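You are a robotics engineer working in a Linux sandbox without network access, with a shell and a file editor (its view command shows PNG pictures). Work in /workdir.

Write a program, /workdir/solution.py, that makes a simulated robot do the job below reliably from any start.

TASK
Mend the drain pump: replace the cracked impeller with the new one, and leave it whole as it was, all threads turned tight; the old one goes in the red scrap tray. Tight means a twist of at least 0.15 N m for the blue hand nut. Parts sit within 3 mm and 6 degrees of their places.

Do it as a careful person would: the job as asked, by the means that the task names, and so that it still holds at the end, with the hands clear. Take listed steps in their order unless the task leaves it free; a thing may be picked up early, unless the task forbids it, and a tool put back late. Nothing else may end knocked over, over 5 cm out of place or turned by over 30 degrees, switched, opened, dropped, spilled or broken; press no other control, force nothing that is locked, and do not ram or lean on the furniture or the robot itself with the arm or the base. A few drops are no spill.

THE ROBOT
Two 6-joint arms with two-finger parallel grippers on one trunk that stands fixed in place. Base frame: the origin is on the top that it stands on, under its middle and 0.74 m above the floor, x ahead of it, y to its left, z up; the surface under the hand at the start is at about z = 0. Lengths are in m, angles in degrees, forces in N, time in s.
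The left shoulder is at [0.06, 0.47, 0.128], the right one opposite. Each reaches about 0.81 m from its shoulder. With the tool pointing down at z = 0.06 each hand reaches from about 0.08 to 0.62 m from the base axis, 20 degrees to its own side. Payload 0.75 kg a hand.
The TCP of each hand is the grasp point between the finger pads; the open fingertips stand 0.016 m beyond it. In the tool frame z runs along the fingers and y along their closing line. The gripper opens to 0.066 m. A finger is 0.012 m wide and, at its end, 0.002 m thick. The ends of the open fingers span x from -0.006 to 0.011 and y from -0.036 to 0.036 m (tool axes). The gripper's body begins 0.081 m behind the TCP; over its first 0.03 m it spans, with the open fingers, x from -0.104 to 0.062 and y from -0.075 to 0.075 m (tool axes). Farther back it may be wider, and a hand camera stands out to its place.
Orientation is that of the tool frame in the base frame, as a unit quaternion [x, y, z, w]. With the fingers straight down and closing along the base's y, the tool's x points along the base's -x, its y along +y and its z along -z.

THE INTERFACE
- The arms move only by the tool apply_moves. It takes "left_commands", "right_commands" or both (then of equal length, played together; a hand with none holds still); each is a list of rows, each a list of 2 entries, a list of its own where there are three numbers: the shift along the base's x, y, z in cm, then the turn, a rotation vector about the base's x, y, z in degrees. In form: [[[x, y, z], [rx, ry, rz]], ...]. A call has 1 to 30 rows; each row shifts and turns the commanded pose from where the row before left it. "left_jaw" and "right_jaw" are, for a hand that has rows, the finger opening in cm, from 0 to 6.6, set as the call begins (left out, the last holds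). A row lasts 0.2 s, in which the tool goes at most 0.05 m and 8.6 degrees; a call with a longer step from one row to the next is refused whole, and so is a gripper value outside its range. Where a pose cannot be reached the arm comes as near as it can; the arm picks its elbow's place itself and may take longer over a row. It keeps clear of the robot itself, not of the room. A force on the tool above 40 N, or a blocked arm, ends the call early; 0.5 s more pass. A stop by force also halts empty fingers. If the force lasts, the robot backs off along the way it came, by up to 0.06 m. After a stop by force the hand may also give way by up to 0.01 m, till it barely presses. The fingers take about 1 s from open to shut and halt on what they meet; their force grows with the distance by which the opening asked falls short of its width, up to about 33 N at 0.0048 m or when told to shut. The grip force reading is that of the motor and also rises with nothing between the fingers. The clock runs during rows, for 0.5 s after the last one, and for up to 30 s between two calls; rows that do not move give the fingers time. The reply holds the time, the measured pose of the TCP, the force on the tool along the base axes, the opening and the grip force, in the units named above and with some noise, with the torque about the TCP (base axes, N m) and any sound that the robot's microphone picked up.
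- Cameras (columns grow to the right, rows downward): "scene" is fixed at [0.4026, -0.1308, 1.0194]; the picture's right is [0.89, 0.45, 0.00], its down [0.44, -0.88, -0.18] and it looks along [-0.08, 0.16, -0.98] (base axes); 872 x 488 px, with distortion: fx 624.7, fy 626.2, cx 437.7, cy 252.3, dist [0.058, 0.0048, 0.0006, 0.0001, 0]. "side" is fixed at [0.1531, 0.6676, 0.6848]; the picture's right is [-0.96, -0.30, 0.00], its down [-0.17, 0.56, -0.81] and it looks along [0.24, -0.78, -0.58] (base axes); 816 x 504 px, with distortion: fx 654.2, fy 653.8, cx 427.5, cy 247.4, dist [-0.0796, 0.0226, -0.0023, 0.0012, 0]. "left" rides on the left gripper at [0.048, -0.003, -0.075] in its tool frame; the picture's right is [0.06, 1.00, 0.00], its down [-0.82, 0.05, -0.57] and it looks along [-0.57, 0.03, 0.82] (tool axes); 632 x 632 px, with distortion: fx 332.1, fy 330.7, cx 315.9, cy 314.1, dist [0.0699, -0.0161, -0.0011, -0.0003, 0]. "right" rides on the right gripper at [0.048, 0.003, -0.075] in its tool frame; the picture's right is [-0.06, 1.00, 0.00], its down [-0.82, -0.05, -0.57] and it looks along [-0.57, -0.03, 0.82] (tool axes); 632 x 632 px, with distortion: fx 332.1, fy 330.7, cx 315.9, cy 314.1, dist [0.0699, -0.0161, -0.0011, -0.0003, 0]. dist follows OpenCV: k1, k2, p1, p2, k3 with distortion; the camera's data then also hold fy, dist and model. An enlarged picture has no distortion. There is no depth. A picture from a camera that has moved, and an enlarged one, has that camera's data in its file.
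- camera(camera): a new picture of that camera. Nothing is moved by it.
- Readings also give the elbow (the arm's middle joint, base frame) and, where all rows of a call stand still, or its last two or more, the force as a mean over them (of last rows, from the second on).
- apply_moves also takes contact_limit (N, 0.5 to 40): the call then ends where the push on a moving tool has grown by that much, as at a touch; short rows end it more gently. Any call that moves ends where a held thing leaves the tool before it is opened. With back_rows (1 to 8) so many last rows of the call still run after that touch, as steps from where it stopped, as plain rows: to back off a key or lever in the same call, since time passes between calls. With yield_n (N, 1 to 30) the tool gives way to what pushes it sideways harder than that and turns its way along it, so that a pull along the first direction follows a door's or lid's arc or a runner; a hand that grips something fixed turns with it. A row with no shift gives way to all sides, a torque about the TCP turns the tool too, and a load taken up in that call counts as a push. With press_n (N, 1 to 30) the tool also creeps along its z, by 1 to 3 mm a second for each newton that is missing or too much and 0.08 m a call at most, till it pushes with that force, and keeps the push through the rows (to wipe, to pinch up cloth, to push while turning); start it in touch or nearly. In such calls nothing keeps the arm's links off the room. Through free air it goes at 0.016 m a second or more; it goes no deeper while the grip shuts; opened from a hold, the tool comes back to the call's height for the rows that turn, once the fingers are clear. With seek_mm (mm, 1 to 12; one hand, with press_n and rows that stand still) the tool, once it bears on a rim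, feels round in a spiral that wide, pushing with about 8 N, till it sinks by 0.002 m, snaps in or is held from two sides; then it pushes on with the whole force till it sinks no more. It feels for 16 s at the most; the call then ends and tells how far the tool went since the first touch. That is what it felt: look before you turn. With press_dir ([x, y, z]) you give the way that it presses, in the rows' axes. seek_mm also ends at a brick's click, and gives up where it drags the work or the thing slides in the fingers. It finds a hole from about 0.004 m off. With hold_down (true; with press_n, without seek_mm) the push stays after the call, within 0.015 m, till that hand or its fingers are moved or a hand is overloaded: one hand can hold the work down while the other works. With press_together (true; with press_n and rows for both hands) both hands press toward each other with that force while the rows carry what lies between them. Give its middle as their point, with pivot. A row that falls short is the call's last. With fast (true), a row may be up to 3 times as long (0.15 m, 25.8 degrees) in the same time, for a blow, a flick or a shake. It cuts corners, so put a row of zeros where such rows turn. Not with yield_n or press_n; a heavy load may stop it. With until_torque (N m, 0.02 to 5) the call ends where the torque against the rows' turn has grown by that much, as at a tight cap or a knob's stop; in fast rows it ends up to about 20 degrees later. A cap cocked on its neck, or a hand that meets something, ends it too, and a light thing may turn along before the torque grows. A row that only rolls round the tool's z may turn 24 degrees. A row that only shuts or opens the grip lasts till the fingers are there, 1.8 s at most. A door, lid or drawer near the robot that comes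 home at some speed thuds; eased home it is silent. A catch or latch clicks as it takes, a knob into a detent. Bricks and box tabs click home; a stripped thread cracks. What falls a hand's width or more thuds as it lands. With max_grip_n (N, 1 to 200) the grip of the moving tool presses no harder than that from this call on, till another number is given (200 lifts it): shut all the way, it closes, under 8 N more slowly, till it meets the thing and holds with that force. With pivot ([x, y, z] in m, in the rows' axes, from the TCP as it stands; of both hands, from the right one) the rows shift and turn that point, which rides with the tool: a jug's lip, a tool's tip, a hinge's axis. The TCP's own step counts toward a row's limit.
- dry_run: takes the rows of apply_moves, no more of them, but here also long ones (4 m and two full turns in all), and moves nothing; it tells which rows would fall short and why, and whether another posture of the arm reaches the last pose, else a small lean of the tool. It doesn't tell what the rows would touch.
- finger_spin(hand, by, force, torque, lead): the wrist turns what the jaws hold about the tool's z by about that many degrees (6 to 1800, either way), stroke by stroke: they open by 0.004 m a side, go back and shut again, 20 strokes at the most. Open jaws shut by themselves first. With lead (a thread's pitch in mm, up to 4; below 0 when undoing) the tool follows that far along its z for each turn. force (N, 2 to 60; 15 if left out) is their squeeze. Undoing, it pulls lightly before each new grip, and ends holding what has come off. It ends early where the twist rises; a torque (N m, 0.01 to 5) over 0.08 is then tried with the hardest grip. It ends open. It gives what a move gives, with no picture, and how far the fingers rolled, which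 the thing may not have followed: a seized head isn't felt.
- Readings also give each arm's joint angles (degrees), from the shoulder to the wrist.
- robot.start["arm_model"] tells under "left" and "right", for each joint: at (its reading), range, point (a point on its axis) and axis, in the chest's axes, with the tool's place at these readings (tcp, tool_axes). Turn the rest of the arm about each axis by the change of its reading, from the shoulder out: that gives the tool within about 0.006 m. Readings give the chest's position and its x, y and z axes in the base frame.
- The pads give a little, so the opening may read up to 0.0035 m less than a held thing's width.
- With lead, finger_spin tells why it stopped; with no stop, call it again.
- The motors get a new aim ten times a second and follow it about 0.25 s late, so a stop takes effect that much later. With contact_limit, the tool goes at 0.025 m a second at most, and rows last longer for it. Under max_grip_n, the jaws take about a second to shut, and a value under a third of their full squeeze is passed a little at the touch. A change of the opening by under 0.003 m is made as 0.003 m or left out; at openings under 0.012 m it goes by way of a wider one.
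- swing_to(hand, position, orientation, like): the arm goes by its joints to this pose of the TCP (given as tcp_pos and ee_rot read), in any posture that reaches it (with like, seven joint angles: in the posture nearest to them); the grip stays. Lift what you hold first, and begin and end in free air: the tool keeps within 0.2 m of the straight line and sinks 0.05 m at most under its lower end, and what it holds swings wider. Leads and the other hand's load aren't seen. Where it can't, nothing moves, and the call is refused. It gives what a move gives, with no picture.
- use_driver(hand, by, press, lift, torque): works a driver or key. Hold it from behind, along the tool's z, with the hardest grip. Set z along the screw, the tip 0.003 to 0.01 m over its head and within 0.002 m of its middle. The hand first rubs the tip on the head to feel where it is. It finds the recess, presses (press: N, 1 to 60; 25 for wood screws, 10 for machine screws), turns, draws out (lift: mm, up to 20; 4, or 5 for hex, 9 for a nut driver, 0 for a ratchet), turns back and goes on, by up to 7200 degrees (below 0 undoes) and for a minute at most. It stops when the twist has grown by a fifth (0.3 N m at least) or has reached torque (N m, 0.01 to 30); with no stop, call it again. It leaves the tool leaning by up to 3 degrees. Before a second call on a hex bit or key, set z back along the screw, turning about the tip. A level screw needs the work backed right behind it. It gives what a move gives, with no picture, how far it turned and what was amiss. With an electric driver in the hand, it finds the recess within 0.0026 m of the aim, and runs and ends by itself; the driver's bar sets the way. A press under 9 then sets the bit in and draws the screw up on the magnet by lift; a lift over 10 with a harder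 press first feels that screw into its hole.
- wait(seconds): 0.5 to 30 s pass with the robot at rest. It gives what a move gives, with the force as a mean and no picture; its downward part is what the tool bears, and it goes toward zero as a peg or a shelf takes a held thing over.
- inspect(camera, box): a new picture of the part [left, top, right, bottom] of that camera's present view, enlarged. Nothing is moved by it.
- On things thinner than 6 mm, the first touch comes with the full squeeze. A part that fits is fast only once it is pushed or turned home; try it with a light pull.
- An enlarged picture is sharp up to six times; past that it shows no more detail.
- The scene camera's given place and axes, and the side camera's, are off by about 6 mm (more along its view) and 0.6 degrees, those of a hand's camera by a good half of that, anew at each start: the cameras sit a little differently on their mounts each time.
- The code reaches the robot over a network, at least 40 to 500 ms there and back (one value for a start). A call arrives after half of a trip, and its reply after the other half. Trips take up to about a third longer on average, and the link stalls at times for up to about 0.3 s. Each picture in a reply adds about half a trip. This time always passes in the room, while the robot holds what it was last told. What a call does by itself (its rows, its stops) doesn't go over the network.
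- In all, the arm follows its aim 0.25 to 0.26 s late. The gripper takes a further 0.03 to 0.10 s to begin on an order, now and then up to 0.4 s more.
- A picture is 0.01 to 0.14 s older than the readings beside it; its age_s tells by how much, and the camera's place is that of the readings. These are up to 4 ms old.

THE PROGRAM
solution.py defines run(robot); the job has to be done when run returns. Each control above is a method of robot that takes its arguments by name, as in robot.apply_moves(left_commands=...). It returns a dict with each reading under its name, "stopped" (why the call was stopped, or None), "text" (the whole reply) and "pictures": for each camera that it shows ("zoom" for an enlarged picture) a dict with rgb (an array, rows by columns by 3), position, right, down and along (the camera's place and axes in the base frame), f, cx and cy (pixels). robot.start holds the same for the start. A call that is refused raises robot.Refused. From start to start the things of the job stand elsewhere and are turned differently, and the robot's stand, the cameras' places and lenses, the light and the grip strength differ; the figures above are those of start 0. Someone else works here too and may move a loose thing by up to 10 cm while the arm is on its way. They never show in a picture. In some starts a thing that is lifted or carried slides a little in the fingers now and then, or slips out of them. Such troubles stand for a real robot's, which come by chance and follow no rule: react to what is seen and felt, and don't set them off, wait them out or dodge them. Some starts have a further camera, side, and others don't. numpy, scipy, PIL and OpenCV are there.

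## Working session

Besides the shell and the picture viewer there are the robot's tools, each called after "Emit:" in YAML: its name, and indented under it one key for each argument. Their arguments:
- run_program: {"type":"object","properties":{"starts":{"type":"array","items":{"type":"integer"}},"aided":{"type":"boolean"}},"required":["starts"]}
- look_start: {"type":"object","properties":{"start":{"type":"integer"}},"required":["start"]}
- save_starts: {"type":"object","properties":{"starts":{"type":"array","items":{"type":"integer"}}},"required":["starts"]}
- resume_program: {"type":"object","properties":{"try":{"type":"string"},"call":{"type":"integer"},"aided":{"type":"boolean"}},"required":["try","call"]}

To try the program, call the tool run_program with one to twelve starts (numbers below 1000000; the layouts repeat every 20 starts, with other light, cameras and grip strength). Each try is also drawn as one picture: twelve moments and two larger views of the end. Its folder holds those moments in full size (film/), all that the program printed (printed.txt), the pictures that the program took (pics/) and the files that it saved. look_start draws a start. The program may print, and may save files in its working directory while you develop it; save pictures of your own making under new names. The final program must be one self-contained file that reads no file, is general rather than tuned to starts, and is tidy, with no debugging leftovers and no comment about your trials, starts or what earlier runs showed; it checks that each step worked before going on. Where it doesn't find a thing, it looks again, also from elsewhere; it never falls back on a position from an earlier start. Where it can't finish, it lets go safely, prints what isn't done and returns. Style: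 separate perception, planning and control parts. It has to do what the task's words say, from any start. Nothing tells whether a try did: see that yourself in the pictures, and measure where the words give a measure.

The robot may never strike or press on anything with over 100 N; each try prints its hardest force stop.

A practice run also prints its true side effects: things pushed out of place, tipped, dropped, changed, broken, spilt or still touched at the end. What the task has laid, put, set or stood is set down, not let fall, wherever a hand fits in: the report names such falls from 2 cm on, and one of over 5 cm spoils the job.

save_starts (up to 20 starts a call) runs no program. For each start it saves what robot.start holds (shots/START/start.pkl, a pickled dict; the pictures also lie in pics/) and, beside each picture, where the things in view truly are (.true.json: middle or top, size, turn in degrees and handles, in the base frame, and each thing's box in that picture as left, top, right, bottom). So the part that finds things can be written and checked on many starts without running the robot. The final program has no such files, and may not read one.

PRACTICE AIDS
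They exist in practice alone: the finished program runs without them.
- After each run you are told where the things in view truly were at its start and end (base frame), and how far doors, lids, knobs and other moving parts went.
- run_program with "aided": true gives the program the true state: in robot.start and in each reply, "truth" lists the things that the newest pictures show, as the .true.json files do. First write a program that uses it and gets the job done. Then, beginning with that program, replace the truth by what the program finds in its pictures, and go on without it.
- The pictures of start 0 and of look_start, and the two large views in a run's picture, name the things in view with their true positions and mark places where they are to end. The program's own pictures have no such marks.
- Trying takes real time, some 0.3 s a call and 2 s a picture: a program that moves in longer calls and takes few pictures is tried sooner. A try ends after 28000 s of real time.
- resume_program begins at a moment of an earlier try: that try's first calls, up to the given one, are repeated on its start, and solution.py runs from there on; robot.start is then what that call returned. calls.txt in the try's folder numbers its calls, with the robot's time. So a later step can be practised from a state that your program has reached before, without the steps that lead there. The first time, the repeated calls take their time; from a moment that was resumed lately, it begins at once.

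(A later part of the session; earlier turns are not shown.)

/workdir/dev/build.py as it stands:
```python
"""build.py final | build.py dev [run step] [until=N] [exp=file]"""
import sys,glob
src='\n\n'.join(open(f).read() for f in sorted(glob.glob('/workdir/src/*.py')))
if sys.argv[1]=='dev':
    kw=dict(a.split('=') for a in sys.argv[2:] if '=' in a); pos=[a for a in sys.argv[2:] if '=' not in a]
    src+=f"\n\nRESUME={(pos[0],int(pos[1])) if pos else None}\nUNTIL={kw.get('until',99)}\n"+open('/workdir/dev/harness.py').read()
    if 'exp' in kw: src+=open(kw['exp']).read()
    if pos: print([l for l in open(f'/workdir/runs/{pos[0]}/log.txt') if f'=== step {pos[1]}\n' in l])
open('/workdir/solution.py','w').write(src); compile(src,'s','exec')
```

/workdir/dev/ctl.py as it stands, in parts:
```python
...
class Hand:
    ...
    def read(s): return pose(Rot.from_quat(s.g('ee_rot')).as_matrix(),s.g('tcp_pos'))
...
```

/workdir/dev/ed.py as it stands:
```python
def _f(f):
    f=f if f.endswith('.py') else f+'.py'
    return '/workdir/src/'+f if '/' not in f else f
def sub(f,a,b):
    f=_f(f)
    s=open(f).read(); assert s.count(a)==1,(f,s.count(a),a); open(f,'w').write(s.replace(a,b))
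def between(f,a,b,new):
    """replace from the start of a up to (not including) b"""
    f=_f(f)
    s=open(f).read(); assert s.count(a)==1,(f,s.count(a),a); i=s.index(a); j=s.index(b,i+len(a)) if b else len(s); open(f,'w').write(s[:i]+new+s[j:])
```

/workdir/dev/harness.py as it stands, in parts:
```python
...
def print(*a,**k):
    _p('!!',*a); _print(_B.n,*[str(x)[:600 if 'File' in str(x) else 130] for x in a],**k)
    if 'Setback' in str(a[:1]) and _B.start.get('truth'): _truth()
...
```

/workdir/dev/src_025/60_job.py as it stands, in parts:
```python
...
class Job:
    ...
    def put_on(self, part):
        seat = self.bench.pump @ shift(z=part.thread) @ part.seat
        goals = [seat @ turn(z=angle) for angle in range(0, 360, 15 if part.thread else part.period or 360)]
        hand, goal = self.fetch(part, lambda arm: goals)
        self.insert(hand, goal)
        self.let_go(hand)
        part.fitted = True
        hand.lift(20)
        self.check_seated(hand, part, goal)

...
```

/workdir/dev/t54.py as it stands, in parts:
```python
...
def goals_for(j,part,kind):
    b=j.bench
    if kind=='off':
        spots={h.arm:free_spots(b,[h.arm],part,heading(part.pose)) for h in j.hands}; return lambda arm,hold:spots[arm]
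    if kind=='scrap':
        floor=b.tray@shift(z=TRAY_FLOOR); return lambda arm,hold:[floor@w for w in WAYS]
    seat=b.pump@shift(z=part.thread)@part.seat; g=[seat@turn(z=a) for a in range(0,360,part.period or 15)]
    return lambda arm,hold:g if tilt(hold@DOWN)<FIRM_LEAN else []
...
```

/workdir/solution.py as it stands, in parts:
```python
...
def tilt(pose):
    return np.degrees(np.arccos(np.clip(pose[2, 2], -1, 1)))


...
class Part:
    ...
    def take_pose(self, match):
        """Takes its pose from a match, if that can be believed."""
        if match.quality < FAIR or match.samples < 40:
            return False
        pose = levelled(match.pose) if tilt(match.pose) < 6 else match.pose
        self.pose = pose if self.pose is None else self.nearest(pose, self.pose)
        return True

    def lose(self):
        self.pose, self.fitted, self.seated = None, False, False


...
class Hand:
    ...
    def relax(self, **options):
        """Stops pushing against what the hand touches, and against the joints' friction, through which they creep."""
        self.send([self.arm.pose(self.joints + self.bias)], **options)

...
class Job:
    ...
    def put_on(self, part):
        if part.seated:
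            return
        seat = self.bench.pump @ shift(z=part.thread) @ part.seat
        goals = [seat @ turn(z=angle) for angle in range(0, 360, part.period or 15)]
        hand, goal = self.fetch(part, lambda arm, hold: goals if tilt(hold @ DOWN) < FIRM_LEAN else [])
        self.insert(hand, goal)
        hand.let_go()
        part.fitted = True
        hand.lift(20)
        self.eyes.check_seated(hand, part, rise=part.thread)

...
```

```bash
cd /workdir && ls runs | tail -13 | tr '\n' ' ' && cat dev/ctx.py && python3 dev/ctx.py 034_start109 355 400 | cut -c1-210 | head -90
```

```text
033_start97 034_start100 034_start101 034_start102 034_start103 034_start104 034_start105 034_start106 034_start107 034_start108 034_start109 034_start110 034_start111 """ctx.py run call_from call_to : the trace between two calls, compact"""
import sys,re
run,a,b=sys.argv[1],int(sys.argv[2]),int(sys.argv[3]); skip=sys.argv[4] if len(sys.argv)>4 else 'ZZZ'
for l in open(f'/workdir/runs/{run}/log.txt'):
    p=l.split()
    if p and p[0].isdigit() and a<=int(p[0])<=b and not re.search(skip,l):
        l=re.sub(r'\s+',' ',l).replace('[ ','[').replace(' ]',']'); l=re.sub(r'^ ?(\d+) [\d.]+',r'\1',l); print(l[:420 if 'TRUTH' in l else 150])
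355 search#51 IMPELLER 1 q=0.75 n=151 d [0. -0. -0.3] [0.1 -0.1 -0.1] at [8.7 -0. 28.4] 
355 search#52 PUMP 1 q=0.80 n=310 d [0.1 -0.4 0.] [-0.1 0. -0.] at [277.3 92.4 0.] 
355 corr [-0.7 -12.5 -5.1] [-0.8 1. 0.3] 4.6 at [274.7 89.4 131.1] lean[8.1 23.4] yaw71 held [-8.7 -0. -28.4] r[10.6 23.8 48.2] 
359 settle miss [-0.1 0.1 1.] [0.1 0.1 -0.1] 
360 search#53 IMPELLER 1 q=0.76 n=150 d [0.1 -0. 0.2] [-0.2 0.3 0.1] at [8.7 -0. 28.6] 
360 search#54 PUMP 1 q=0.82 n=310 d [-0.4 0.2 -0.1] [-0.1 0.1 0.] at [276.8 93. -0.1] 
360 corr [-0.5 -12.8 -5.1] [-0.9 1. 0.3] 4.6 at [276. 88.5 131.7] lean[7.9 23.2] yaw71 held [-8.7 -0. -28.6] r[11.1 23.9 48.1] 
360 > feel_in right w=15.0 
361 step miss [1.1 -0.5 -0.1] z 128.2 F [4.8 9.3 1.1] 
362 step miss [0.7 -0.6 2.8] z 127.7 F [3.1 7.8 4.] 
363 step miss [0.5 0.7 5.6] z 127.1 F [1. 1.4 10.5] 
364 step miss [0.1 -0. 0.1] z 118.1 F [0.6 0.8 2.9] 
365 step miss [-0.3 -0. 1.3] z 115.9 F [0.1 -0.6 10.4] 
366 step miss [-0.4 -0.1 4.5] z 115.7 F [-2. -1.3 13.] 
367 step miss [-0.4 -0.2 7.6] z 115.4 F [-3.3 -4.5 15.] 
368 search#55 IMPELLER 1 q=0.72 n=157 d [2.6 -0.1 -1.8] [-0.1 8.8 -1.] at [11.4 -0.1 26.8] 
368 search#56 PUMP 1 q=0.80 n=353 d [-0.6 0.4 0.2] [0.2 0.1 0.3] at [276.6 93.2 0.2] 
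368 corr [0. -12.8 -5.3] [-1.1 0.9 0.2] 4.8 at [275.6 88.4 115.2] lean[8.8 23.4] yaw71 held [-11.4 -0.1 -26.8] r[14.7 32.3 48.5] 
370 step miss [-0.4 -3.4 2.7] z 116.9 F [-6.5 -17.6 3.] 
371 step miss [-0.3 -3.4 3.2] z 116.9 F [-9.5 -20.8 6.3] 
372 step miss [-0.3 -3.3 6.3] z 116.8 F [-5.6 -15.3 11.8] 
373 step miss [-0.3 -3.2 9.5] z 116.7 F [-5.1 -13.3 18.] 
374 search#57 IMPELLER 1 q=0.83 n=158 d [0.4 0. -0.] [-0.5 1. -0.6] at [11.7 0. 26.8] 
374 search#58 PUMP 1 q=0.79 n=347 d [0.1 -0.1 0.1] [-0.1 -0. -0.1] at [277.3 92.7 0.1] 
374 corr [-0.1 -12.8 -5.4] [-1. 0.9 0.2] 4.8 at [276.1 89.4 116.6] lean[8.2 23.2] yaw71 held [-11.7 0. -26.8] r[15.7 33. 49.] 
376 step miss [-1. -2.3 1.9] z 118.4 F [-6.4 -18.2 2.1] 
377 step miss [-1. -2.3 3.5] z 118.4 F [-7.3 -19.7 3.2] 
378 step miss [-1.1 -2.3 6.8] z 118.3 F [-3.9 -9.9 16.3] 
379 search#59 IMPELLER 1 q=0.79 n=158 d [1. -0.1 -1.] [-0.1 3. -0.6] at [12.7 -0.1 25.8] 
379 search#60 PUMP 1 q=0.78 n=338 d [0.2 -0. -0.1] [0. -0. 0.1] at [277.4 92.8 -0.1] 
379 corr [-0.3 -12.7 -5.2] [-1. 0.9 0.2] 4.8 at [275.9 90.4 118.5] lean[8.3 23.1] yaw71 held [-12.7 -0.1 -25.8] r[16.9 35.9 49.3] 
381 step miss [-1.5 -3.4 1.3] z 118.9 F [-7.3 -21.7 2.1] 
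382 step miss [-1.5 -3.3 3.] z 118.9 F [-6.7 -16.6 10.7] 
383 step miss [-1.3 -2.9 5.9] z 118.7 F [-5.6 -14.9 12.] 
384 step miss [-1.3 -2.8 8.9] z 118.7 F [-6.1 -12.9 17.2] 
385 search#61 IMPELLER 1 q=0.78 n=160 d [0.6 -0.1 -0.7] [0.1 1.3 -0.5] at [13.3 -0.1 25.2] 
385 search#62 PUMP 1 q=0.78 n=331 d [0.1 0.2 -0.2] [0. -0. -0.1] at [277.3 93. -0.2] 
385 corr [-0.4 -12.9 -5.] [-1. 0.9 0.3] 4.7 at [276.3 91.1 118.9] lean[8.1 23.] yaw71 held [-13.3 -0.1 -25.2] r[17.5 37.1 49.5] 
387 step miss [-1.6 -3.7 1.1] z 119.1 F [-9. -22.5 3.7] 
389 > hover right w=14.7 
390 search#63 IMPELLER 1 q=0.76 n=161 d [0. -0.1 0.1] [0.3 0.2 -0.3] at [13.4 -0.1 25.2] 
390 search#64 PUMP 1 q=0.72 n=327 d [-1.6 0. 1.6] [-0. 0.2 0.3] at [275.6 92.8 1.6] 
390 search#65 PUMP 1 q=0.70 n=332 d [-8.4 7.5 6.3] [3. 3.3 8.4] at [275.5 92.9 1.6] 
390 corr [0.8 -13. -6.6] [-1. 0.6 0.2] 4.9 at [274.7 86. 121.5] lean[13.2 33.4] yaw68 held [-13.4 -0.1 -25.2] r[17.6 37.3 49.6] 
390 !! Setback: the new impeller has swivelled in the fingers. 
390 > free_hands 
394 travel right [290.1 -469.9 300.] lean[0. 0.] yaw0 miss [0.3 -1.5 -2.7] bias [-0.4 -0.4 -0.4 0.2 0.1 -0.3] 
394 > take_stock 
397 > set_down right w=14.7 
399 travel right [314.1 -80.1 72.9] lean[36.8 0.3] yaw-0 miss [0.6 0.4 1.6] bias [0.1 -1.4 -0.2 -0.6 -0.2 0.2] 
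400 search#66 IMPELLER 1 q=0.79 n=159 d [0. -0.1 0.2] [-1.4 0.3 -2.2] at [13.4 -0.1 25.4] 
```

```bash
cd /workdir && python3 dev/ctx.py 034_start102 195 245 'step miss|settle miss' | cut -c1-200 | head -50; echo; python3 dev/ctx.py 034_start107 412 455 'step miss|settle miss' | cut -c1-200 | head -50
```

```text
199 roll 323 [279.1 -13.4 128.6] lean[0.1 0.4] yaw-131 F [2.1 3.5 0.6] T [0.03, 0.03, -0.02] w 25.7 
203 search#17 NUT 1 q=0.85 n=108 d [-0.1 -0.1 1.1] [0.1 0.8 -0.] at [0.5 -0.1 22.7] 
203 > set_down right w=25.7 
205 travel right [340.1 -139.6 67.7] lean[0.1 0.3] yaw60 miss [1.7 -1.1 -0.7] bias [0.1 -1.5 0.1 0. -0.1 0.2] 
206 search#18 NUT 1 q=0.24 n=95 d [-3.3 -4.4 -1.5] [0.3 -0.8 -6.] at [-2.8 -4.4 21.2] 
206 search#19 NUT 1 q=0.35 n=95 d [-1.1 -6. 7.5] [0. 8.9 -1.9] at [-8.1 -6. 20.5] 
207 STOP stopped in row 1 (right hand): the held thing left the tool; the commanded pose is now the measured one 
207 !! Setback: the right hand was held up (stopped in row 1 (right hand): the held thing left the tool; the commanded pose is now the measured one). 
207 > free_hands 
212 travel right [290.2 -470. 300.] lean[0. 0.] yaw0 miss [0.7 -0. -1.5] bias [-0.3 -0.6 1.5 0.3 -0.4 0.] 
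213 > take_off hand nut 
213 > take_stock 
216 > search_for hand nut 
217 > finds_at hand nut 
217 > align right w=42.9 
217 > look_from_near right w=42.9 
219 travel right [242.3 9.2 195.] lean[0. 0.] yaw0 miss [0.9 2.2 -2.9] bias [0.2 -1.9 0.8 0.1 -1. 0.3] 
220 search#20 PUMP 4 q=0.91 n=856 d [-3.1 1.5 -0.7] [-0.2 0.4 0.6] at [275.6 53.8 -0.7] 
220 corr [5.3 -3.9 0.6] [-2.5 -1.3 -0.] -3.8 at [244.7 9.5 192.4] lean[0.3 0.2] yaw-1 
220 > look_from_near right w=42.9 
222 travel right [284. -190. 110.] lean[0. 0.] yaw0 miss [-2.3 -2. -3.] bias [-0.3 -1.2 -0. -0. -0.1 -0.2] 
223 search#21 NUT 1 q=0.85 n=121 d [0.1 -1.6 -4.8] [-2.7 -0.7 0.9] at [306.1 -193.6 -9.8] 
223 search#22 NUT 1 q=0.85 n=122 d [0. -1.4 -14.9] [-2.1 -0.5 -4.8] at [306. -193.4 -9.9] 
223 search#23 NUT 1 q=0.54 n=133 d [1.2 -1.2 -7.] [0. 0. -0.5] at [294.1 -193.2 1.9] 
223 search#24 NUT 1 q=0.57 n=151 d [23.5 7.6 -10.1] [-3.2 -1.3 -136.4] at [316.4 -184.4 8.8] 
223 search#25 NUT 1 q=0.96 n=142 d [-1. -0.8 5.9] [-0.2 -1.7 0.4] at [305. -192.8 27.1] 
223 search#26 NUT 1 q=0.96 n=142 d [-1.2 -0.8 -3.8] [-0.3 -1.8 -0.] at [304.8 -192.8 27.4] 
223 === step 3 
223 > take_off cover 
223 > take_stock 
225 travel right [290.2 -470. 300.] lean[0. 0.] yaw0 miss [0.2 -1.2 -2.7] bias [0.1 -0.5 -0.6 0.1 0.1 0.2] 
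228 > fetch cover 
228 > reach_for cover 
228 plan ('left', '[278.7 52.3 149.] lean[0. 0.] yaw-0', '->', '[420. 200. 55.] lean[0. 0.] yaw0', False) 
228 > align left w=42.7 
228 > look_from_near left w=42.7 
230 travel left [258.7 52.3 195.] lean[0. 0.] yaw0 miss [-0. -2.3 0.7] bias [0.2 -1.7 0.5 0.1 -0.3 0.2] 
231 search#27 PUMP 4 q=0.87 n=997 d [-2.1 1.3 0.9] [0.3 0.6 -0.7] at [276.6 53.6 0.9] 
231 corr [-0.2 -0.2 -3.] [1.4 -2.8 0.] 0.3 at [258.8 49.6 194.7] lean[0.9 -0.3] yaw1 
233 travel left [278.7 52.3 181.3] lean[0. 0.] yaw-0 miss [0.1 1.2 -0.2] bias [-0.2 -1.2 -0.3 0.2 0.2 -0.5] 
235 search#28 PUMP 4 q=0.87 n=946 d [0. -1.1 0.] [-0.1 -0.1 0.1] at [278.8 51.3 0.] 
235 corr [-0. 0.6 -3.] [1.5 -2.7 -0.] 0.3 at [279.2 54.8 180.1] lean[-0. 0.2] yaw0 
239 search#29 PUMP 4 q=0.83 n=858 d [0. 0.2 0.] [0. -0.1 0.2] at [278.8 52.5 0.] 
239 corr [0.1 0.5 -3.] [1.5 -2.7 -0.] 0.5 at [278.8 51.9 149.] lean[-0.1 -0.2] yaw-0 
239 > pick_up cover 

415 search#65 COVER 1 q=0.80 n=421 d [-0.6 0.4 -0.] [0.5 -1.8 0.3] at [282.7 300.7 0.] 
418 > pick_up cover 
421 STOP stopped in row 2 (left hand): the held thing left the tool; the commanded pose is now the measured one 
421 !! Setback: the left hand was held up (stopped in row 2 (left hand): the held thing left the tool; the commanded pose is now the measured one). 
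421 > free_hands 
426 travel left [289.9 470.1 300.] lean[0. 0.] yaw0 miss [2.2 0.4 -2.1] bias [0.1 -0.2 0.2 -0.6 -0.1 -0.1] 
427 > put_on cover 
427 > fetch cover 
427 > reach_for cover 
427 > search_for cover 
428 > finds_at cover 
428 > align left w=43.0 
428 > look_from_near left w=43.0 
430 travel left [251.2 88.9 195.] lean[0. 0.] yaw0 miss [-1. -1.8 1.9] bias [0.1 -1.3 0. -0. -0.3 0.3] 
431 search#66 PUMP 3 q=0.98 n=928 d [-1.6 -0.4 -0.4] [0. 0.1 -0.3] at [269.6 88.5 -0.4] 
431 corr [0.6 0.1 -1.1] [3.5 0.1 0.] 3.8 at [251.5 87.5 197.2] lean[0.4 -0.4] yaw0 
431 > look_from_near left w=43.0 
433 travel left [256. 286. 110.] lean[0. 0.] yaw0 miss [-0.8 1. -2.9] bias [0. -0.7 0.1 -0.1 -0. 0.1] 
434 search#67 COVER 1 q=0.87 n=434 d [8.3 4.1 6.3] [0.2 -1.4 0.3] at [288.3 298.1 1.3] 
434 search#68 COVER 1 q=0.87 n=434 d [8.3 4.1 -3.6] [0.2 -1.4 0.3] at [288.3 298.1 1.4] 
434 search#69 COVER 1 q=0.41 n=182 d [15.4 -10. 6.1] [25.8 7.3 11.3] at [271.2 284. 39.5] 
434 search#70 COVER 1 q=0.37 n=198 d [10.1 13.8 15.5] [137.2 -30.3 -78.7] at [265.9 307.8 58.8] 
434 search#71 COVER 1 q=0.26 n=188 d [-1.4 0.3 4.] [2.3 -0.2 -149.5] at [278.6 294.3 53.3] 
434 search#72 COVER 1 q=0.29 n=177 d [-1. 0.2 -5.6] [12.8 -2.6 -149.9] at [279. 294.2 53.7] 
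434 plan ('left', '[288.3 298.1 56.4] lean[0. 0.] yaw0', '->', '[271.2 88.9 149.] lean[0. 0.] yaw-0', False) 
436 travel left [288.3 298.1 101.4] lean[0. 0.] yaw0 miss [0.9 0. 3.2] bias [-0.3 -0.8 -0.5 0.1 0.1 -0.3] 
438 search#73 COVER 1 q=0.81 n=528 d [2.2 1.4 -0.2] [0.3 -1.7 0.] at [290.5 299.5 1.1] 
441 search#74 COVER 1 q=0.79 n=427 d [-0.9 0.1 -0.6] [0.5 -1.9 0.3] at [289.6 299.6 0.5] 
445 > pick_up cover 
449 search#75 COVER 1 q=0.76 n=416 d [-0.6 0.4 -0.5] [-0.5 -2. -0.] at [-0.6 0.4 53.2] 
449 > insert left w=26.9 
451 travel left [272.8 89. 186.5] lean[-2.3 -0.5] yaw-0 miss [1. -1. 3.3] bias [0. -0.7 -1.1 0.1 0.3 -0.2] 
451 > hover left w=26.9 
452 search#76 COVER 1 q=0.80 n=416 d [0. 0.3 -0.] [-0.4 0. 0.] at [-0.5 0.3 53.2] 
452 search#77 PUMP 3 q=0.97 n=131 d [1.8 -0.4 0.1] [-0.3 0.2 -0.5] at [273. 88.6 0.1] 
452 corr [-1.7 -0.3 -1.2] [3.7 -0.1 -0.1] 3.2 at [271.5 87.6 189.7] lean[-2. -0.3] yaw0 held [0.5 0.3 -53.2] r[0.4 -2.3 0.2] 
```

```bash
cd /workdir && cat dev/see.py; python3 dev/see.py 034_start109 3 520 54 56 62; python3 dev/ctx.py 034_start109 335 356 | cut -c1-200; python3 dev/ctx.py 034_start109 400 470 'search#|travel' | cut -c1-160 | grep -A22 "> insert"
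```

```text
"""see.py run cols size n n n ..."""
from lib import *
run=sys.argv[1]; out=[]; lab=[]
for n in sys.argv[4:]:
    r=run
    if ':' in n: r,n=n.split(':')
    v,D=load(r,int(n)); out.append(overlay(v,D['bodies'],D['match'].pose)); lab.append(f"{n} q{D['match'].quality:.2f}")
mont(out,'/workdir/v/m.png',int(sys.argv[2]),int(sys.argv[3]),lab)
335 settle miss [-0.5 -0. -0.3] [0.2 -0.1 0.1] 
335 > pick_up new impeller 
338 step miss [-0.1 0.1 0.9] z 77.4 F [0. -0.9 -4.] 
339 search#46 IMPELLER 1 q=0.71 n=150 d [-0.2 -0. -0.3] [0.2 1.3 0.3] at [8.6 -0. 28.7] 
339 > insert right w=15.0 
341 travel right [275.7 88.5 142.9] lean[8. 23.3] yaw71 miss [-0.7 1.7 -1.5] bias [-0. -1.6 -0.4 0.3 -0.3 -0.4] 
341 > hover right w=15.0 
342 search#47 IMPELLER 1 q=0.79 n=151 d [0. -0. 0.2] [-0.3 0. 0.] at [8.7 -0. 28.8] 
342 search#48 PUMP 1 q=0.82 n=280 d [-2.3 0.9 2.] [0.2 -0.2 0.3] at [274.9 93.7 2.] 
342 corr [-0.6 -12.1 -5.] [-1.2 1.2 0.3] 4.7 at [277.9 89.9 139.4] lean[7.7 23.2] yaw71 held [-8.7 -0. -28.8] r[11.1 23.9 48.1] 
347 settle miss [0.1 -0.3 0.6] [0.1 -0. -0.1] 
348 search#49 IMPELLER 1 q=0.77 n=150 d [-0. -0. -0.1] [-0.2 -0.2 0.2] at [8.7 -0. 28.7] 
348 search#50 PUMP 1 q=0.79 n=314 d [-0.4 -0.1 0.] [-0.3 0.2 -0.] at [276.8 92.7 0.] 
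348 corr [-0.6 -12.7 -5.1] [-1. 1. 0.3] 4.6 at [275.7 87.7 131.6] lean[8.5 23.6] yaw71 held [-8.7 -0. -28.7] r[11.1 23.7 48.] 
354 settle miss [-0.8 0.6 0.2] [0.2 0.2 0.1] 
355 search#51 IMPELLER 1 q=0.75 n=151 d [0. -0. -0.3] [0.1 -0.1 -0.1] at [8.7 -0. 28.4] 
355 search#52 PUMP 1 q=0.80 n=310 d [0.1 -0.4 0.] [-0.1 0. -0.] at [277.3 92.4 0.] 
355 corr [-0.7 -12.5 -5.1] [-0.8 1. 0.3] 4.6 at [274.7 89.4 131.1] lean[8.1 23.4] yaw71 held [-8.7 -0. -28.4] r[10.6 23.8 48.2] 
430 > insert right w=14.7 
432 > hover right w=14.5 
433 corr [-0.1 -12.4 -5.3] [-1.3 1.1 0.3] 4.8 at [278.9 90.1 140.1] lean[10.1 24.5] yaw67 held [-8.8 0. -26.5] r[11.7 23.4 51.4] 
439 settle miss [0.3 -0.3 -1.5] [-0.1 -0.2 0.2] 
440 corr [-0.7 -13. -5.] [-0.7 1.3 0.5] 4.2 at [275.5 88.8 127.8] lean[9.4 23.1] yaw68 held [-8.6 -0.4 -26.8] r[11.2 23.4 56.6] 
446 settle miss [-0. -0.2 -2.] [-0.1 -0. -0.] 
447 corr [-0.7 -12.7 -5.8] [-1.2 0.8 0.1] 4.7 at [275.8 89.7 126.5] lean[10.6 21.3] yaw62 held [-9. -0. -26.] r[13.2 23.5 56.1] 
448 settle miss [-0.3 -0. -1.] [-0.1 -0.1 0.2] 
449 corr [-0.5 -12.5 -5.4] [-1.4 0.8 0.] 4.8 at [275.4 90.2 128.1] lean[11.9 21.8] yaw63 held [-8.6 -0.1 -25.9] r[12. 22.2 56.8] 
455 settle miss [0.8 1.4 1.8] [0.4 -0.2 -0.] 
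455 > feel_in right w=14.5 
456 step miss [-0. 0.1 0.8] z 127.8 F [-1. -1.7 0.2] 
457 step miss [0.2 -0.3 2.6] z 126.4 F [-0.6 -0.5 1.] 
458 step miss [-0.1 -0. 1.9] z 122.5 F [-1.2 -0.8 5.2] 
459 step miss [0.1 -0.1 1.9] z 119.4 F [1. 1.2 2.5] 
460 step miss [-0.7 -0.2 0.9] z 115.2 F [0. -1. 3.6] 
461 step miss [-0.7 -0.1 2.1] z 113.2 F [-0.8 -2.8 3.5] 
462 step miss [-0.6 -0.3 2.7] z 110.6 F [-3.3 -7.3 3.9] 
463 step miss [-0.9 -0.4 3.7] z 108.4 F [-1.7 -4.1 7.8] 
464 step miss [-1. -0.7 5.7] z 107.2 F [-2.7 -4.3 13.1] 
465 step miss [-1.1 -0.5 7.7] z 106.0 F [-3. -4.1 14.5] 
466 corr [-0.2 -12.7 -5.5] [-1.3 0.6 -0.] 4.9 at [275.1 89.6 105.9] lean[11. 21.] yaw62 held [-8.1 -0.3 -27.] r[12.2 22.9 58.4] 
466 > let_go 
```

View /workdir/v/m.png

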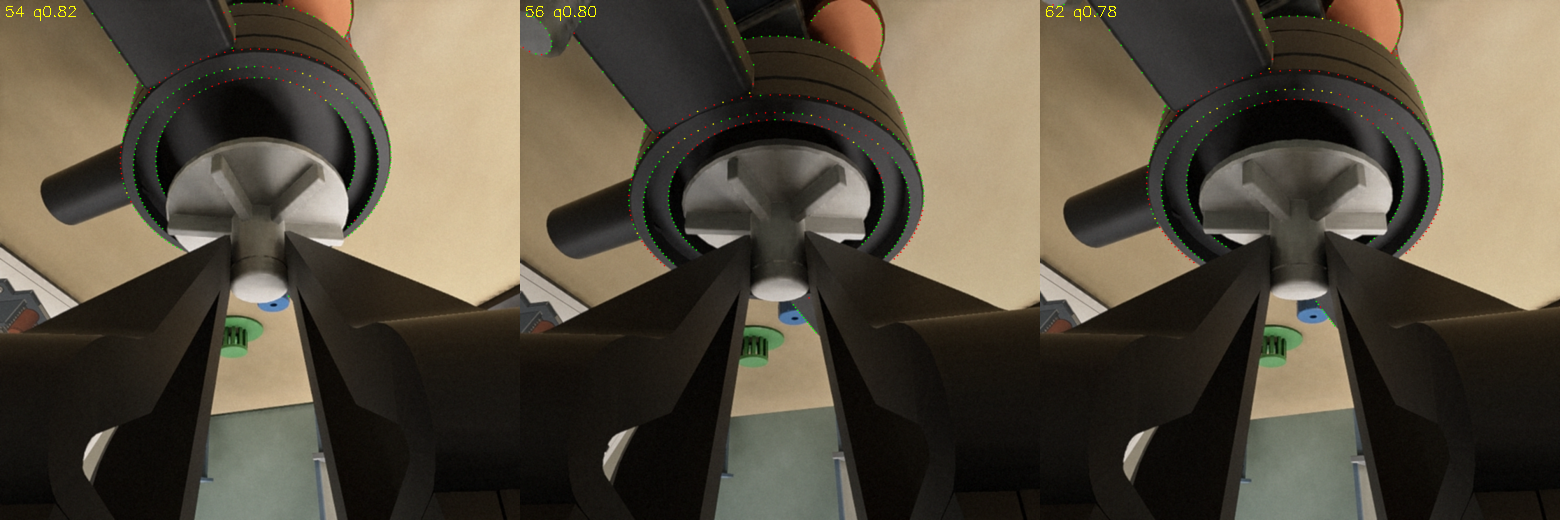

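```bash
cd /workdir && grep -h SOUND runs/034_*/log.txt | cut -c1-200 | head; python3 - <<'E'
import re,glob,ast
for f in sorted(glob.glob('/workdir/runs/034_*/log.txt')):
    S=open(f).read().split('> screw_on')[1:]
    for s in S:
        R=[(int(m.group(1)),int(m.group(2)),ast.literal_eval(m.group(3))[2]) for m in re.finditer(r'roll (-?\d+) .*?yaw(-?\d+) .*? T (\[[^\]]*\])',s.split('> check_seated')[0])]
        free=[t for a,y,t in R if a<-100][:-1]
        print(f[-11:-8],'free',free,'end',[t for a,y,t in R if a==-3][-9:],len([1 for a,y,t in R if a==-3]))
E
```

```text
100 free [0.05, 0.03, 0.0, 0.03, 0.01, 0.04] end [0.27, 0.3] 2
100 free [0.05, 0.07, 0.01, 0.04, 0.03, 0.01] end [0.26, 0.32] 2
101 free [0.05, -0.02, 0.04, 0.03, -0.01, 0.03] end [0.33] 1
101 free [0.07, 0.04, 0.04, 0.02, 0.03, 0.0] end [0.23, 0.24, 0.31] 3
102 free [0.02, 0.05, 0.02, 0.02, 0.03, -0.01] end [0.23, 0.24, 0.05, 0.08, 0.19, 0.22, 0.27, 0.29, 0.33] 9
102 free [0.04, 0.02, 0.05, 0.05, 0.01, 0.02] end [0.21, 0.27, 0.32] 3
103 free [0.05, 0.04, 0.0, 0.01, 0.05, 0.0] end [0.26, 0.34] 2
103 free [0.02, -0.01, 0.06, 0.01, 0.03, 0.03] end [0.29, 0.32] 2
104 free [0.04, 0.07, 0.03, 0.06, 0.07, 0.03] end [0.34] 1
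104 free [0.0, 0.01, 0.03, 0.06, 0.04, 0.01] end [0.3] 1
105 free [0.05, 0.01, 0.01, 0.02, 0.05, 0.06] end [0.26, 0.28, 0.35] 3
105 free [0.04, 0.03, 0.04, 0.06, 0.01, 0.05] end [0.2, 0.29, 0.3] 3
106 free [0.02, 0.03, 0.05, 0.0, 0.03, 0.03] end [0.27, 0.33] 2
106 free [0.03, 0.05, 0.03, 0.05, 0.04, 0.01] end [0.24, 0.28, 0.33] 3
107 free [-0.01, -0.02, 0.04, 0.02, 0.03, 0.02] end [0.27, 0.35] 2
107 free [0.04, 0.07, 0.04, 0.0, 0.04, 0.06] end [0.36] 1
108 free [-0.01, 0.0, 0.01, -0.02, 0.05, -0.02] end [0.29, 0.35] 2
108 free [0.05, 0.07, 0.05, 0.05, -0.01, 0.03] end [0.2, 0.27, 0.28, 0.38] 4
109 free [0.02, 0.03, 0.0, 0.03, 0.04, 0.04] end [0.27, 0.32] 2
109 free [-0.01, 0.06, 0.03, 0.03, 0.03, 0.04] end [0.32] 1
110 free [0.04, 0.04, 0.02, -0.01, 0.07, 0.06] end [0.25, 0.31] 2
110 free [0.08, 0.02, 0.04, 0.0, 0.03, 0.04] end [0.32] 1
111 free [0.05, 0.02, -0.01, 0.02, 0.06, 0.0] end [0.24, 0.32] 2
111 free [0.04, 0.06, 0.04, 0.01, 0.03, 0.01] end [0.25, 0.33] 2
```

View /workdir/runs/034_start109/film.png

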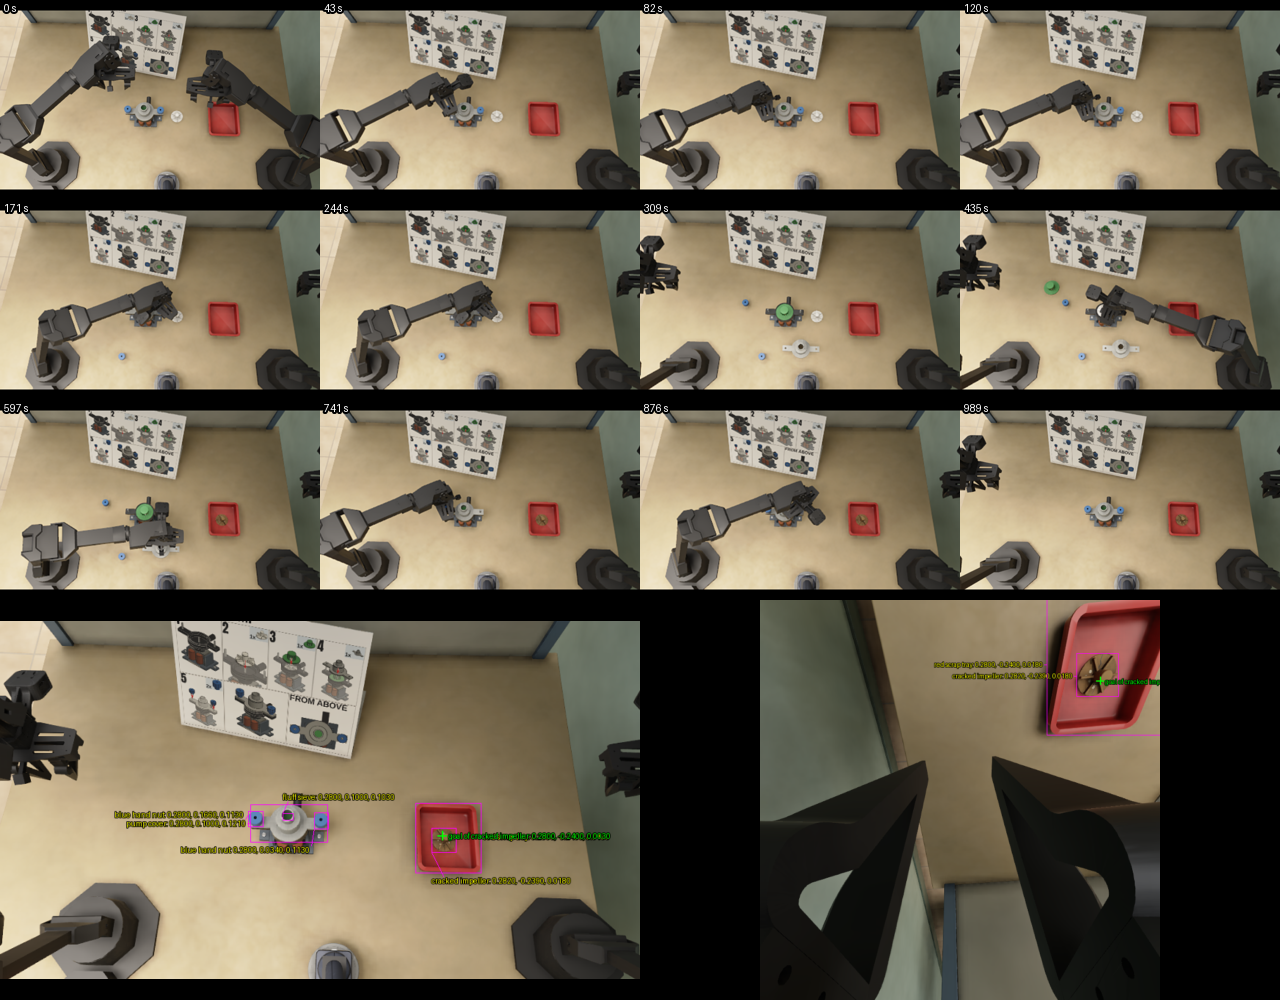

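```bash
cd /workdir && cat > /tmp/p3.py <<'E'
from ed import *
sub('60_job','''                return True
            hand.relax()
            tool = shift''','''                return True
            if tilt(hand.pose @ hand.held) > 6:
                break
            hand.relax()
            tool = shift''')
sub('60_job','''range(0, 360, part.period or 15)]''','''range(0, 360, 15 if part.thread else part.period or 360)]''')
E
PYTHONPATH=dev python3 /tmp/p3.py && sed -i 's/range(0,360,part.period or 15)/range(0,360,15 if part.thread else part.period or 360)/' dev/t54.py && python3 dev/build.py final && awk 'length>120{print FILENAME": "FNR}' src/*.py; wc -l solution.py
```

```text
src/20_shapes.py: 209
1768 solution.py
```

Emit:
run_program:
  starts: [112,113,114,115,116,117,118,119,120,129,125,127]

```text
start 112: the program ran to its end; ended at 904 s after 700 calls; force stops 0; side effects: none; picture: runs/035_start112/film.png
truly, at the start (base frame, m): new impeller middle [0.127, 0.081, 0.014], turned 35.0 degrees; fluff sieve middle [0.28, 0.1, 0.103], turned -90.0 degrees; pump cover middle [0.28, 0.1, 0.121], turned -90.0 degrees; blue hand nut middle [0.28, 0.166, 0.113], turned -90.0 degrees; blue hand nut middle [0.28, 0.034, 0.113], turned -90.0 degrees; red scrap tray top [0.28, -0.24, 0.003], turned -90.0 degrees; leaflet middle [0.526, 0.021, 0.133], turned -108.0 degrees; red scrap tray middle [0.28, -0.24, 0.018], turned -90.0 degrees
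truly, at the end (base frame, m): new impeller middle [0.28, 0.099, 0.092], turned 27.0 degrees; fluff sieve middle [0.28, 0.1, 0.103], turned -90.0 degrees; pump cover middle [0.281, 0.099, 0.121], turned -90.0 degrees; blue hand nut middle [0.28, 0.166, 0.113], turned -123.0 degrees; blue hand nut middle [0.28, 0.034, 0.113], turned 25.0 degrees; cracked impeller middle [0.284, -0.238, 0.018], turned -152.0 degrees; red scrap tray top [0.28, -0.24, 0.003], turned -90.0 degrees; red scrap tray middle [0.28, -0.24, 0.018], turned -90.0 degrees
The pump is mended.

start 113: the program ran to its end; ended at 1110 s after 692 calls; force stops 0; side effects: none; picture: runs/035_start113/film.png
truly, at the start (base frame, m): new impeller middle [0.322, -0.026, 0.014], turned -43.0 degrees; fluff sieve middle [0.28, 0.1, 0.103], turned -90.0 degrees; pump cover middle [0.28, 0.1, 0.121], turned -90.0 degrees; blue hand nut middle [0.28, 0.166, 0.113], turned -90.0 degrees; blue hand nut middle [0.28, 0.034, 0.113], turned -90.0 degrees; red scrap tray top [0.28, -0.24, 0.003], turned -90.0 degrees; red scrap tray middle [0.28, -0.24, 0.018], turned -90.0 degrees; leaflet middle [0.565, -0.02, 0.133], turned -85.0 degrees
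truly, at the end (base frame, m): new impeller middle [0.28, 0.1, 0.092], turned -31.0 degrees; fluff sieve middle [0.28, 0.099, 0.103], turned -91.0 degrees; pump cover middle [0.281, 0.099, 0.121], turned -91.0 degrees; blue hand nut middle [0.28, 0.166, 0.113], turned -127.0 degrees; blue hand nut middle [0.28, 0.034, 0.113], turned 20.0 degrees; cracked impeller middle [0.276, -0.246, 0.018], turned -150.0 degrees; red scrap tray top [0.28, -0.24, 0.003], turned -90.0 degrees; red scrap tray middle [0.28, -0.24, 0.018], turned -90.0 degrees
The pump is mended.

start 114: the program ran to its end; ended at 993 s after 702 calls; force stops 0; side effects: none; picture: runs/035_start114/film.png
truly, at the start (base frame, m): new impeller middle [0.152, -0.047, 0.014], turned -173.0 degrees; fluff sieve middle [0.18, 0.1, 0.103], turned -90.0 degrees; pump cover middle [0.18, 0.1, 0.121], turned -90.0 degrees; blue hand nut middle [0.18, 0.166, 0.113], turned -90.0 degrees; blue hand nut middle [0.18, 0.034, 0.113], turned -90.0 degrees; red scrap tray top [0.18, -0.24, 0.003], turned -90.0 degrees; leaflet middle [0.512, 0.081, 0.133], turned -78.0 degrees; red scrap tray middle [0.18, -0.24, 0.018], turned -90.0 degrees
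truly, at the end (base frame, m): new impeller middle [0.181, 0.1, 0.092], turned -150.0 degrees; fluff sieve middle [0.18, 0.099, 0.103], turned -89.0 degrees; pump cover middle [0.18, 0.099, 0.121], turned -90.0 degrees; blue hand nut middle [0.18, 0.166, 0.113], turned -114.0 degrees; blue hand nut middle [0.18, 0.034, 0.113], turned -19.0 degrees; cracked impeller middle [0.185, -0.233, 0.018], turned -180.0 degrees; red scrap tray top [0.18, -0.24, 0.003], turned -90.0 degrees; red scrap tray middle [0.18, -0.24, 0.018], turned -90.0 degrees
The pump is mended.

start 115: the program ran to its end; ended at 988 s after 686 calls; force stops 0; side effects: none; picture: runs/035_start115/film.png
truly, at the start (base frame, m): new impeller middle [0.322, -0.166, 0.014], turned -58.0 degrees; fluff sieve middle [0.33, 0.05, 0.103], turned -90.0 degrees; pump cover middle [0.33, 0.05, 0.121], turned -90.0 degrees; blue hand nut middle [0.33, 0.116, 0.113], turned -90.0 degrees; blue hand nut middle [0.33, -0.016, 0.113], turned -90.0 degrees; red scrap tray top [0.33, -0.29, 0.003], turned -90.0 degrees; red scrap tray middle [0.33, -0.29, 0.018], turned -90.0 degrees; leaflet middle [0.617, 0.112, 0.133], turned -110.0 degrees
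truly, at the end (base frame, m): new impeller middle [0.33, 0.05, 0.092], turned -31.0 degrees; fluff sieve middle [0.33, 0.049, 0.103], turned -91.0 degrees; pump cover middle [0.33, 0.051, 0.121], turned -90.0 degrees; blue hand nut middle [0.33, 0.116, 0.113], turned -128.0 degrees; blue hand nut middle [0.33, -0.016, 0.113], turned -142.0 degrees; cracked impeller middle [0.334, -0.286, 0.018], turned -149.0 degrees; red scrap tray top [0.33, -0.29, 0.003], turned -90.0 degrees; red scrap tray middle [0.33, -0.29, 0.018], turned -90.0 degrees
The pump is mended.

start 116: the program ran to its end; ended at 1212 s after 714 calls; force stops 0; side effects: none; picture: runs/035_start116/film.png
truly, at the start (base frame, m): new impeller middle [0.301, -0.085, 0.014], turned 68.0 degrees; fluff sieve middle [0.28, 0.05, 0.103], turned -90.0 degrees; pump cover middle [0.28, 0.05, 0.121], turned -90.0 degrees; blue hand nut middle [0.28, 0.116, 0.113], turned -90.0 degrees; blue hand nut middle [0.28, -0.016, 0.113], turned -90.0 degrees; red scrap tray top [0.331, -0.247, 0.003], turned 138.0 degrees; red scrap tray middle [0.331, -0.247, 0.018], turned 138.0 degrees; leaflet middle [0.57, 0.105, 0.133], turned -86.0 degrees
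truly, at the end (base frame, m): new impeller middle [0.28, 0.05, 0.092], turned 31.0 degrees; fluff sieve middle [0.28, 0.049, 0.103], turned -90.0 degrees; pump cover middle [0.279, 0.049, 0.121], turned -90.0 degrees; blue hand nut middle [0.28, 0.116, 0.113], turned -94.0 degrees; blue hand nut middle [0.28, -0.016, 0.113], turned -135.0 degrees; cracked impeller middle [0.329, -0.245, 0.018], turned -133.0 degrees; red scrap tray top [0.331, -0.247, 0.003], turned 138.0 degrees; red scrap tray middle [0.331, -0.247, 0.018], turned 138.0 degrees
Setback: the hand nut isn't where it was.
The pump is mended.

start 117: the program ran to its end; ended at 975 s after 642 calls; force stops 0; side effects: none; picture: runs/035_start117/film.png
truly, at the start (base frame, m): new impeller middle [0.305, -0.084, 0.014], turned -148.0 degrees; fluff sieve middle [0.23, 0.1, 0.103], turned -90.0 degrees; pump cover middle [0.23, 0.1, 0.121], turned -90.0 degrees; blue hand nut middle [0.23, 0.166, 0.113], turned -90.0 degrees; blue hand nut middle [0.23, 0.034, 0.113], turned -90.0 degrees; red scrap tray top [0.23, -0.24, 0.003], turned -90.0 degrees; red scrap tray middle [0.23, -0.24, 0.018], turned -90.0 degrees; leaflet middle [0.549, 0.016, 0.133], turned -72.0 degrees
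truly, at the end (base frame, m): new impeller middle [0.23, 0.1, 0.092], turned -89.0 degrees; fluff sieve middle [0.23, 0.099, 0.103], turned -90.0 degrees; pump cover middle [0.23, 0.1, 0.121], turned -90.0 degrees; blue hand nut middle [0.23, 0.166, 0.113], turned -97.0 degrees; blue hand nut middle [0.23, 0.034, 0.113], turned -32.0 degrees; cracked impeller middle [0.229, -0.238, 0.018], turned -148.0 degrees; red scrap tray top [0.23, -0.24, 0.003], turned -90.0 degrees; red scrap tray middle [0.23, -0.24, 0.018], turned -90.0 degrees
The pump is mended.

start 118: the program ran to its end; ended at 1148 s after 703 calls; force stops 0; side effects: none; picture: runs/035_start118/film.png
truly, at the start (base frame, m): new impeller middle [0.431, 0.03, 0.014], turned -37.0 degrees; fluff sieve middle [0.33, 0.1, 0.103], turned -90.0 degrees; pump cover middle [0.33, 0.1, 0.121], turned -90.0 degrees; blue hand nut middle [0.33, 0.166, 0.113], turned -90.0 degrees; blue hand nut middle [0.33, 0.034, 0.113], turned -90.0 degrees; red scrap tray top [0.33, -0.111, 0.003], turned -6.0 degrees; red scrap tray middle [0.33, -0.111, 0.018], turned -6.0 degrees; leaflet middle [0.674, 0.188, 0.133], turned -76.0 degrees
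truly, at the end (base frame, m): new impeller middle [0.331, 0.1, 0.092], turned -31.0 degrees; fluff sieve middle [0.331, 0.1, 0.103], turned -90.0 degrees; pump cover middle [0.33, 0.099, 0.121], turned -90.0 degrees; blue hand nut middle [0.33, 0.166, 0.113], turned -130.0 degrees; blue hand nut middle [0.33, 0.034, 0.113], turned -2.0 degrees; cracked impeller middle [0.334, -0.113, 0.018], turned -158.0 degrees; red scrap tray top [0.33, -0.111, 0.003], turned -6.0 degrees
The pump is mended.

start 119: the program ran to its end; ended at 1054 s after 711 calls; force stops 0; side effects: none; picture: runs/035_start119/film.png
truly, at the start (base frame, m): new impeller middle [0.303, 0.23, 0.014], turned -94.0 degrees; fluff sieve middle [0.28, 0.1, 0.103], turned -90.0 degrees; pump cover middle [0.28, 0.1, 0.121], turned -90.0 degrees; blue hand nut middle [0.28, 0.166, 0.113], turned -90.0 degrees; blue hand nut middle [0.28, 0.034, 0.113], turned -90.0 degrees; red scrap tray top [0.28, -0.24, 0.003], turned -90.0 degrees; leaflet middle [0.513, 0.214, 0.133], turned -78.0 degrees; red scrap tray middle [0.28, -0.24, 0.018], turned -90.0 degrees
truly, at the end (base frame, m): new impeller middle [0.28, 0.099, 0.092], turned -24.0 degrees; fluff sieve middle [0.281, 0.099, 0.103], turned -91.0 degrees; pump cover middle [0.281, 0.099, 0.121], turned -90.0 degrees; blue hand nut middle [0.28, 0.166, 0.113], turned -110.0 degrees; blue hand nut middle [0.28, 0.034, 0.113], turned 19.0 degrees; cracked impeller middle [0.287, -0.24, 0.018], turned -149.0 degrees; red scrap tray top [0.28, -0.24, 0.003], turned -90.0 degrees; red scrap tray middle [0.28, -0.24, 0.018], turned -90.0 degrees; leaflet middle [0.513, 0.214, 0.133], turned -78.0 degrees
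The pump is mended.

start 120: the program ran to its end; ended at 1269 s after 694 calls; force stops 0; side effects: none; picture: runs/035_start120/film.png
truly, at the start (base frame, m): new impeller middle [0.47, -0.011, 0.014], turned -56.0 degrees; fluff sieve middle [0.33, 0.05, 0.103], turned -90.0 degrees; pump cover middle [0.33, 0.05, 0.121], turned -90.0 degrees; blue hand nut middle [0.33, 0.116, 0.113], turned -90.0 degrees; blue hand nut middle [0.33, -0.016, 0.113], turned -90.0 degrees; red scrap tray top [0.441, -0.142, 0.003], turned -90.0 degrees; red scrap tray middle [0.441, -0.142, 0.018], turned -90.0 degrees; leaflet middle [0.687, 0.11, 0.133], turned -84.0 degrees
truly, at the end (base frame, m): new impeller middle [0.33, 0.05, 0.092], turned -88.0 degrees; fluff sieve middle [0.331, 0.05, 0.103], turned -91.0 degrees; pump cover middle [0.33, 0.05, 0.121], turned -90.0 degrees; blue hand nut middle [0.33, 0.116, 0.113], turned -143.0 degrees; blue hand nut middle [0.33, -0.016, 0.113], turned -140.0 degrees; cracked impeller middle [0.444, -0.142, 0.018], turned -152.0 degrees; red scrap tray top [0.441, -0.142, 0.003], turned -90.0 degrees
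The pump is mended.

start 129: the program ran to its end; ended at 873 s after 648 calls; force stops 0; side effects: none; picture: runs/035_start129/film.png
truly, at the start (base frame, m): new impeller middle [0.292, -0.039, 0.014], turned -57.0 degrees; fluff sieve middle [0.28, 0.1, 0.103], turned -90.0 degrees; pump cover middle [0.28, 0.1, 0.121], turned -90.0 degrees; blue hand nut middle [0.28, 0.166, 0.113], turned -90.0 degrees; blue hand nut middle [0.28, 0.034, 0.113], turned -90.0 degrees; red scrap tray top [0.28, -0.24, 0.003], turned -90.0 degrees; red scrap tray middle [0.28, -0.24, 0.018], turned -90.0 degrees; leaflet middle [0.607, 0.159, 0.133], turned -101.0 degrees
truly, at the end (base frame, m): new impeller middle [0.28, 0.1, 0.092], turned -34.0 degrees; fluff sieve middle [0.28, 0.1, 0.103], turned -90.0 degrees; pump cover middle [0.281, 0.099, 0.121], turned -90.0 degrees; blue hand nut middle [0.28, 0.166, 0.113], turned 128.0 degrees; blue hand nut middle [0.28, 0.034, 0.113], turned 19.0 degrees; cracked impeller middle [0.28, -0.243, 0.018], turned -151.0 degrees; red scrap tray top [0.28, -0.24, 0.003], turned -90.0 degrees; red scrap tray middle [0.28, -0.24, 0.018], turned -90.0 degrees
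The pump is mended.

start 125: the program ran to its end; ended at 941 s after 712 calls; force stops 0; side effects: none; picture: runs/035_start125/film.png
truly, at the start (base frame, m): new impeller middle [0.169, -0.043, 0.014], turned -121.0 degrees; fluff sieve middle [0.28, 0.1, 0.103], turned -90.0 degrees; pump cover middle [0.28, 0.1, 0.121], turned -90.0 degrees; blue hand nut middle [0.28, 0.166, 0.113], turned -90.0 degrees; blue hand nut middle [0.28, 0.034, 0.113], turned -90.0 degrees; red scrap tray top [0.28, -0.24, 0.003], turned -90.0 degrees; red scrap tray middle [0.28, -0.24, 0.018], turned -90.0 degrees; leaflet middle [0.571, 0.014, 0.133], turned -95.0 degrees
truly, at the end (base frame, m): new impeller middle [0.28, 0.099, 0.092], turned -151.0 degrees; fluff sieve middle [0.28, 0.1, 0.103], turned -90.0 degrees; pump cover middle [0.281, 0.099, 0.121], turned -90.0 degrees; blue hand nut middle [0.28, 0.166, 0.113], turned -115.0 degrees; blue hand nut middle [0.28, 0.034, 0.113], turned 17.0 degrees; cracked impeller middle [0.276, -0.237, 0.018], turned -153.0 degrees; red scrap tray top [0.28, -0.24, 0.003], turned -90.0 degrees; red scrap tray middle [0.28, -0.24, 0.018], turned -90.0 degrees
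The pump is mended.

start 127: the program ran to its end; ended at 930 s after 699 calls; force stops 0; side effects: none; picture: runs/035_start127/film.png
truly, at the start (base frame, m): new impeller middle [0.409, 0.072, 0.014], turned -115.0 degrees; fluff sieve middle [0.28, 0.1, 0.103], turned -90.0 degrees; pump cover middle [0.28, 0.1, 0.121], turned -90.0 degrees; blue hand nut middle [0.28, 0.166, 0.113], turned -90.0 degrees; blue hand nut middle [0.28, 0.034, 0.113], turned -90.0 degrees; red scrap tray top [0.28, -0.24, 0.003], turned -90.0 degrees; red scrap tray middle [0.28, -0.24, 0.018], turned -90.0 degrees; leaflet middle [0.596, 0.177, 0.133], turned -95.0 degrees
truly, at the end (base frame, m): new impeller middle [0.281, 0.1, 0.092], turned 91.0 degrees; fluff sieve middle [0.279, 0.101, 0.103], turned -90.0 degrees; pump cover middle [0.28, 0.1, 0.121], turned -90.0 degrees; blue hand nut middle [0.28, 0.166, 0.113], turned -90.0 degrees; blue hand nut middle [0.28, 0.034, 0.113], turned 18.0 degrees; cracked impeller middle [0.277, -0.252, 0.018], turned -157.0 degrees; red scrap tray top [0.28, -0.24, 0.003], turned -90.0 degrees; red scrap tray middle [0.28, -0.24, 0.018], turned -90.0 degrees
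Setback: the cracked impeller isn't where it was.
The pump is mended.
```

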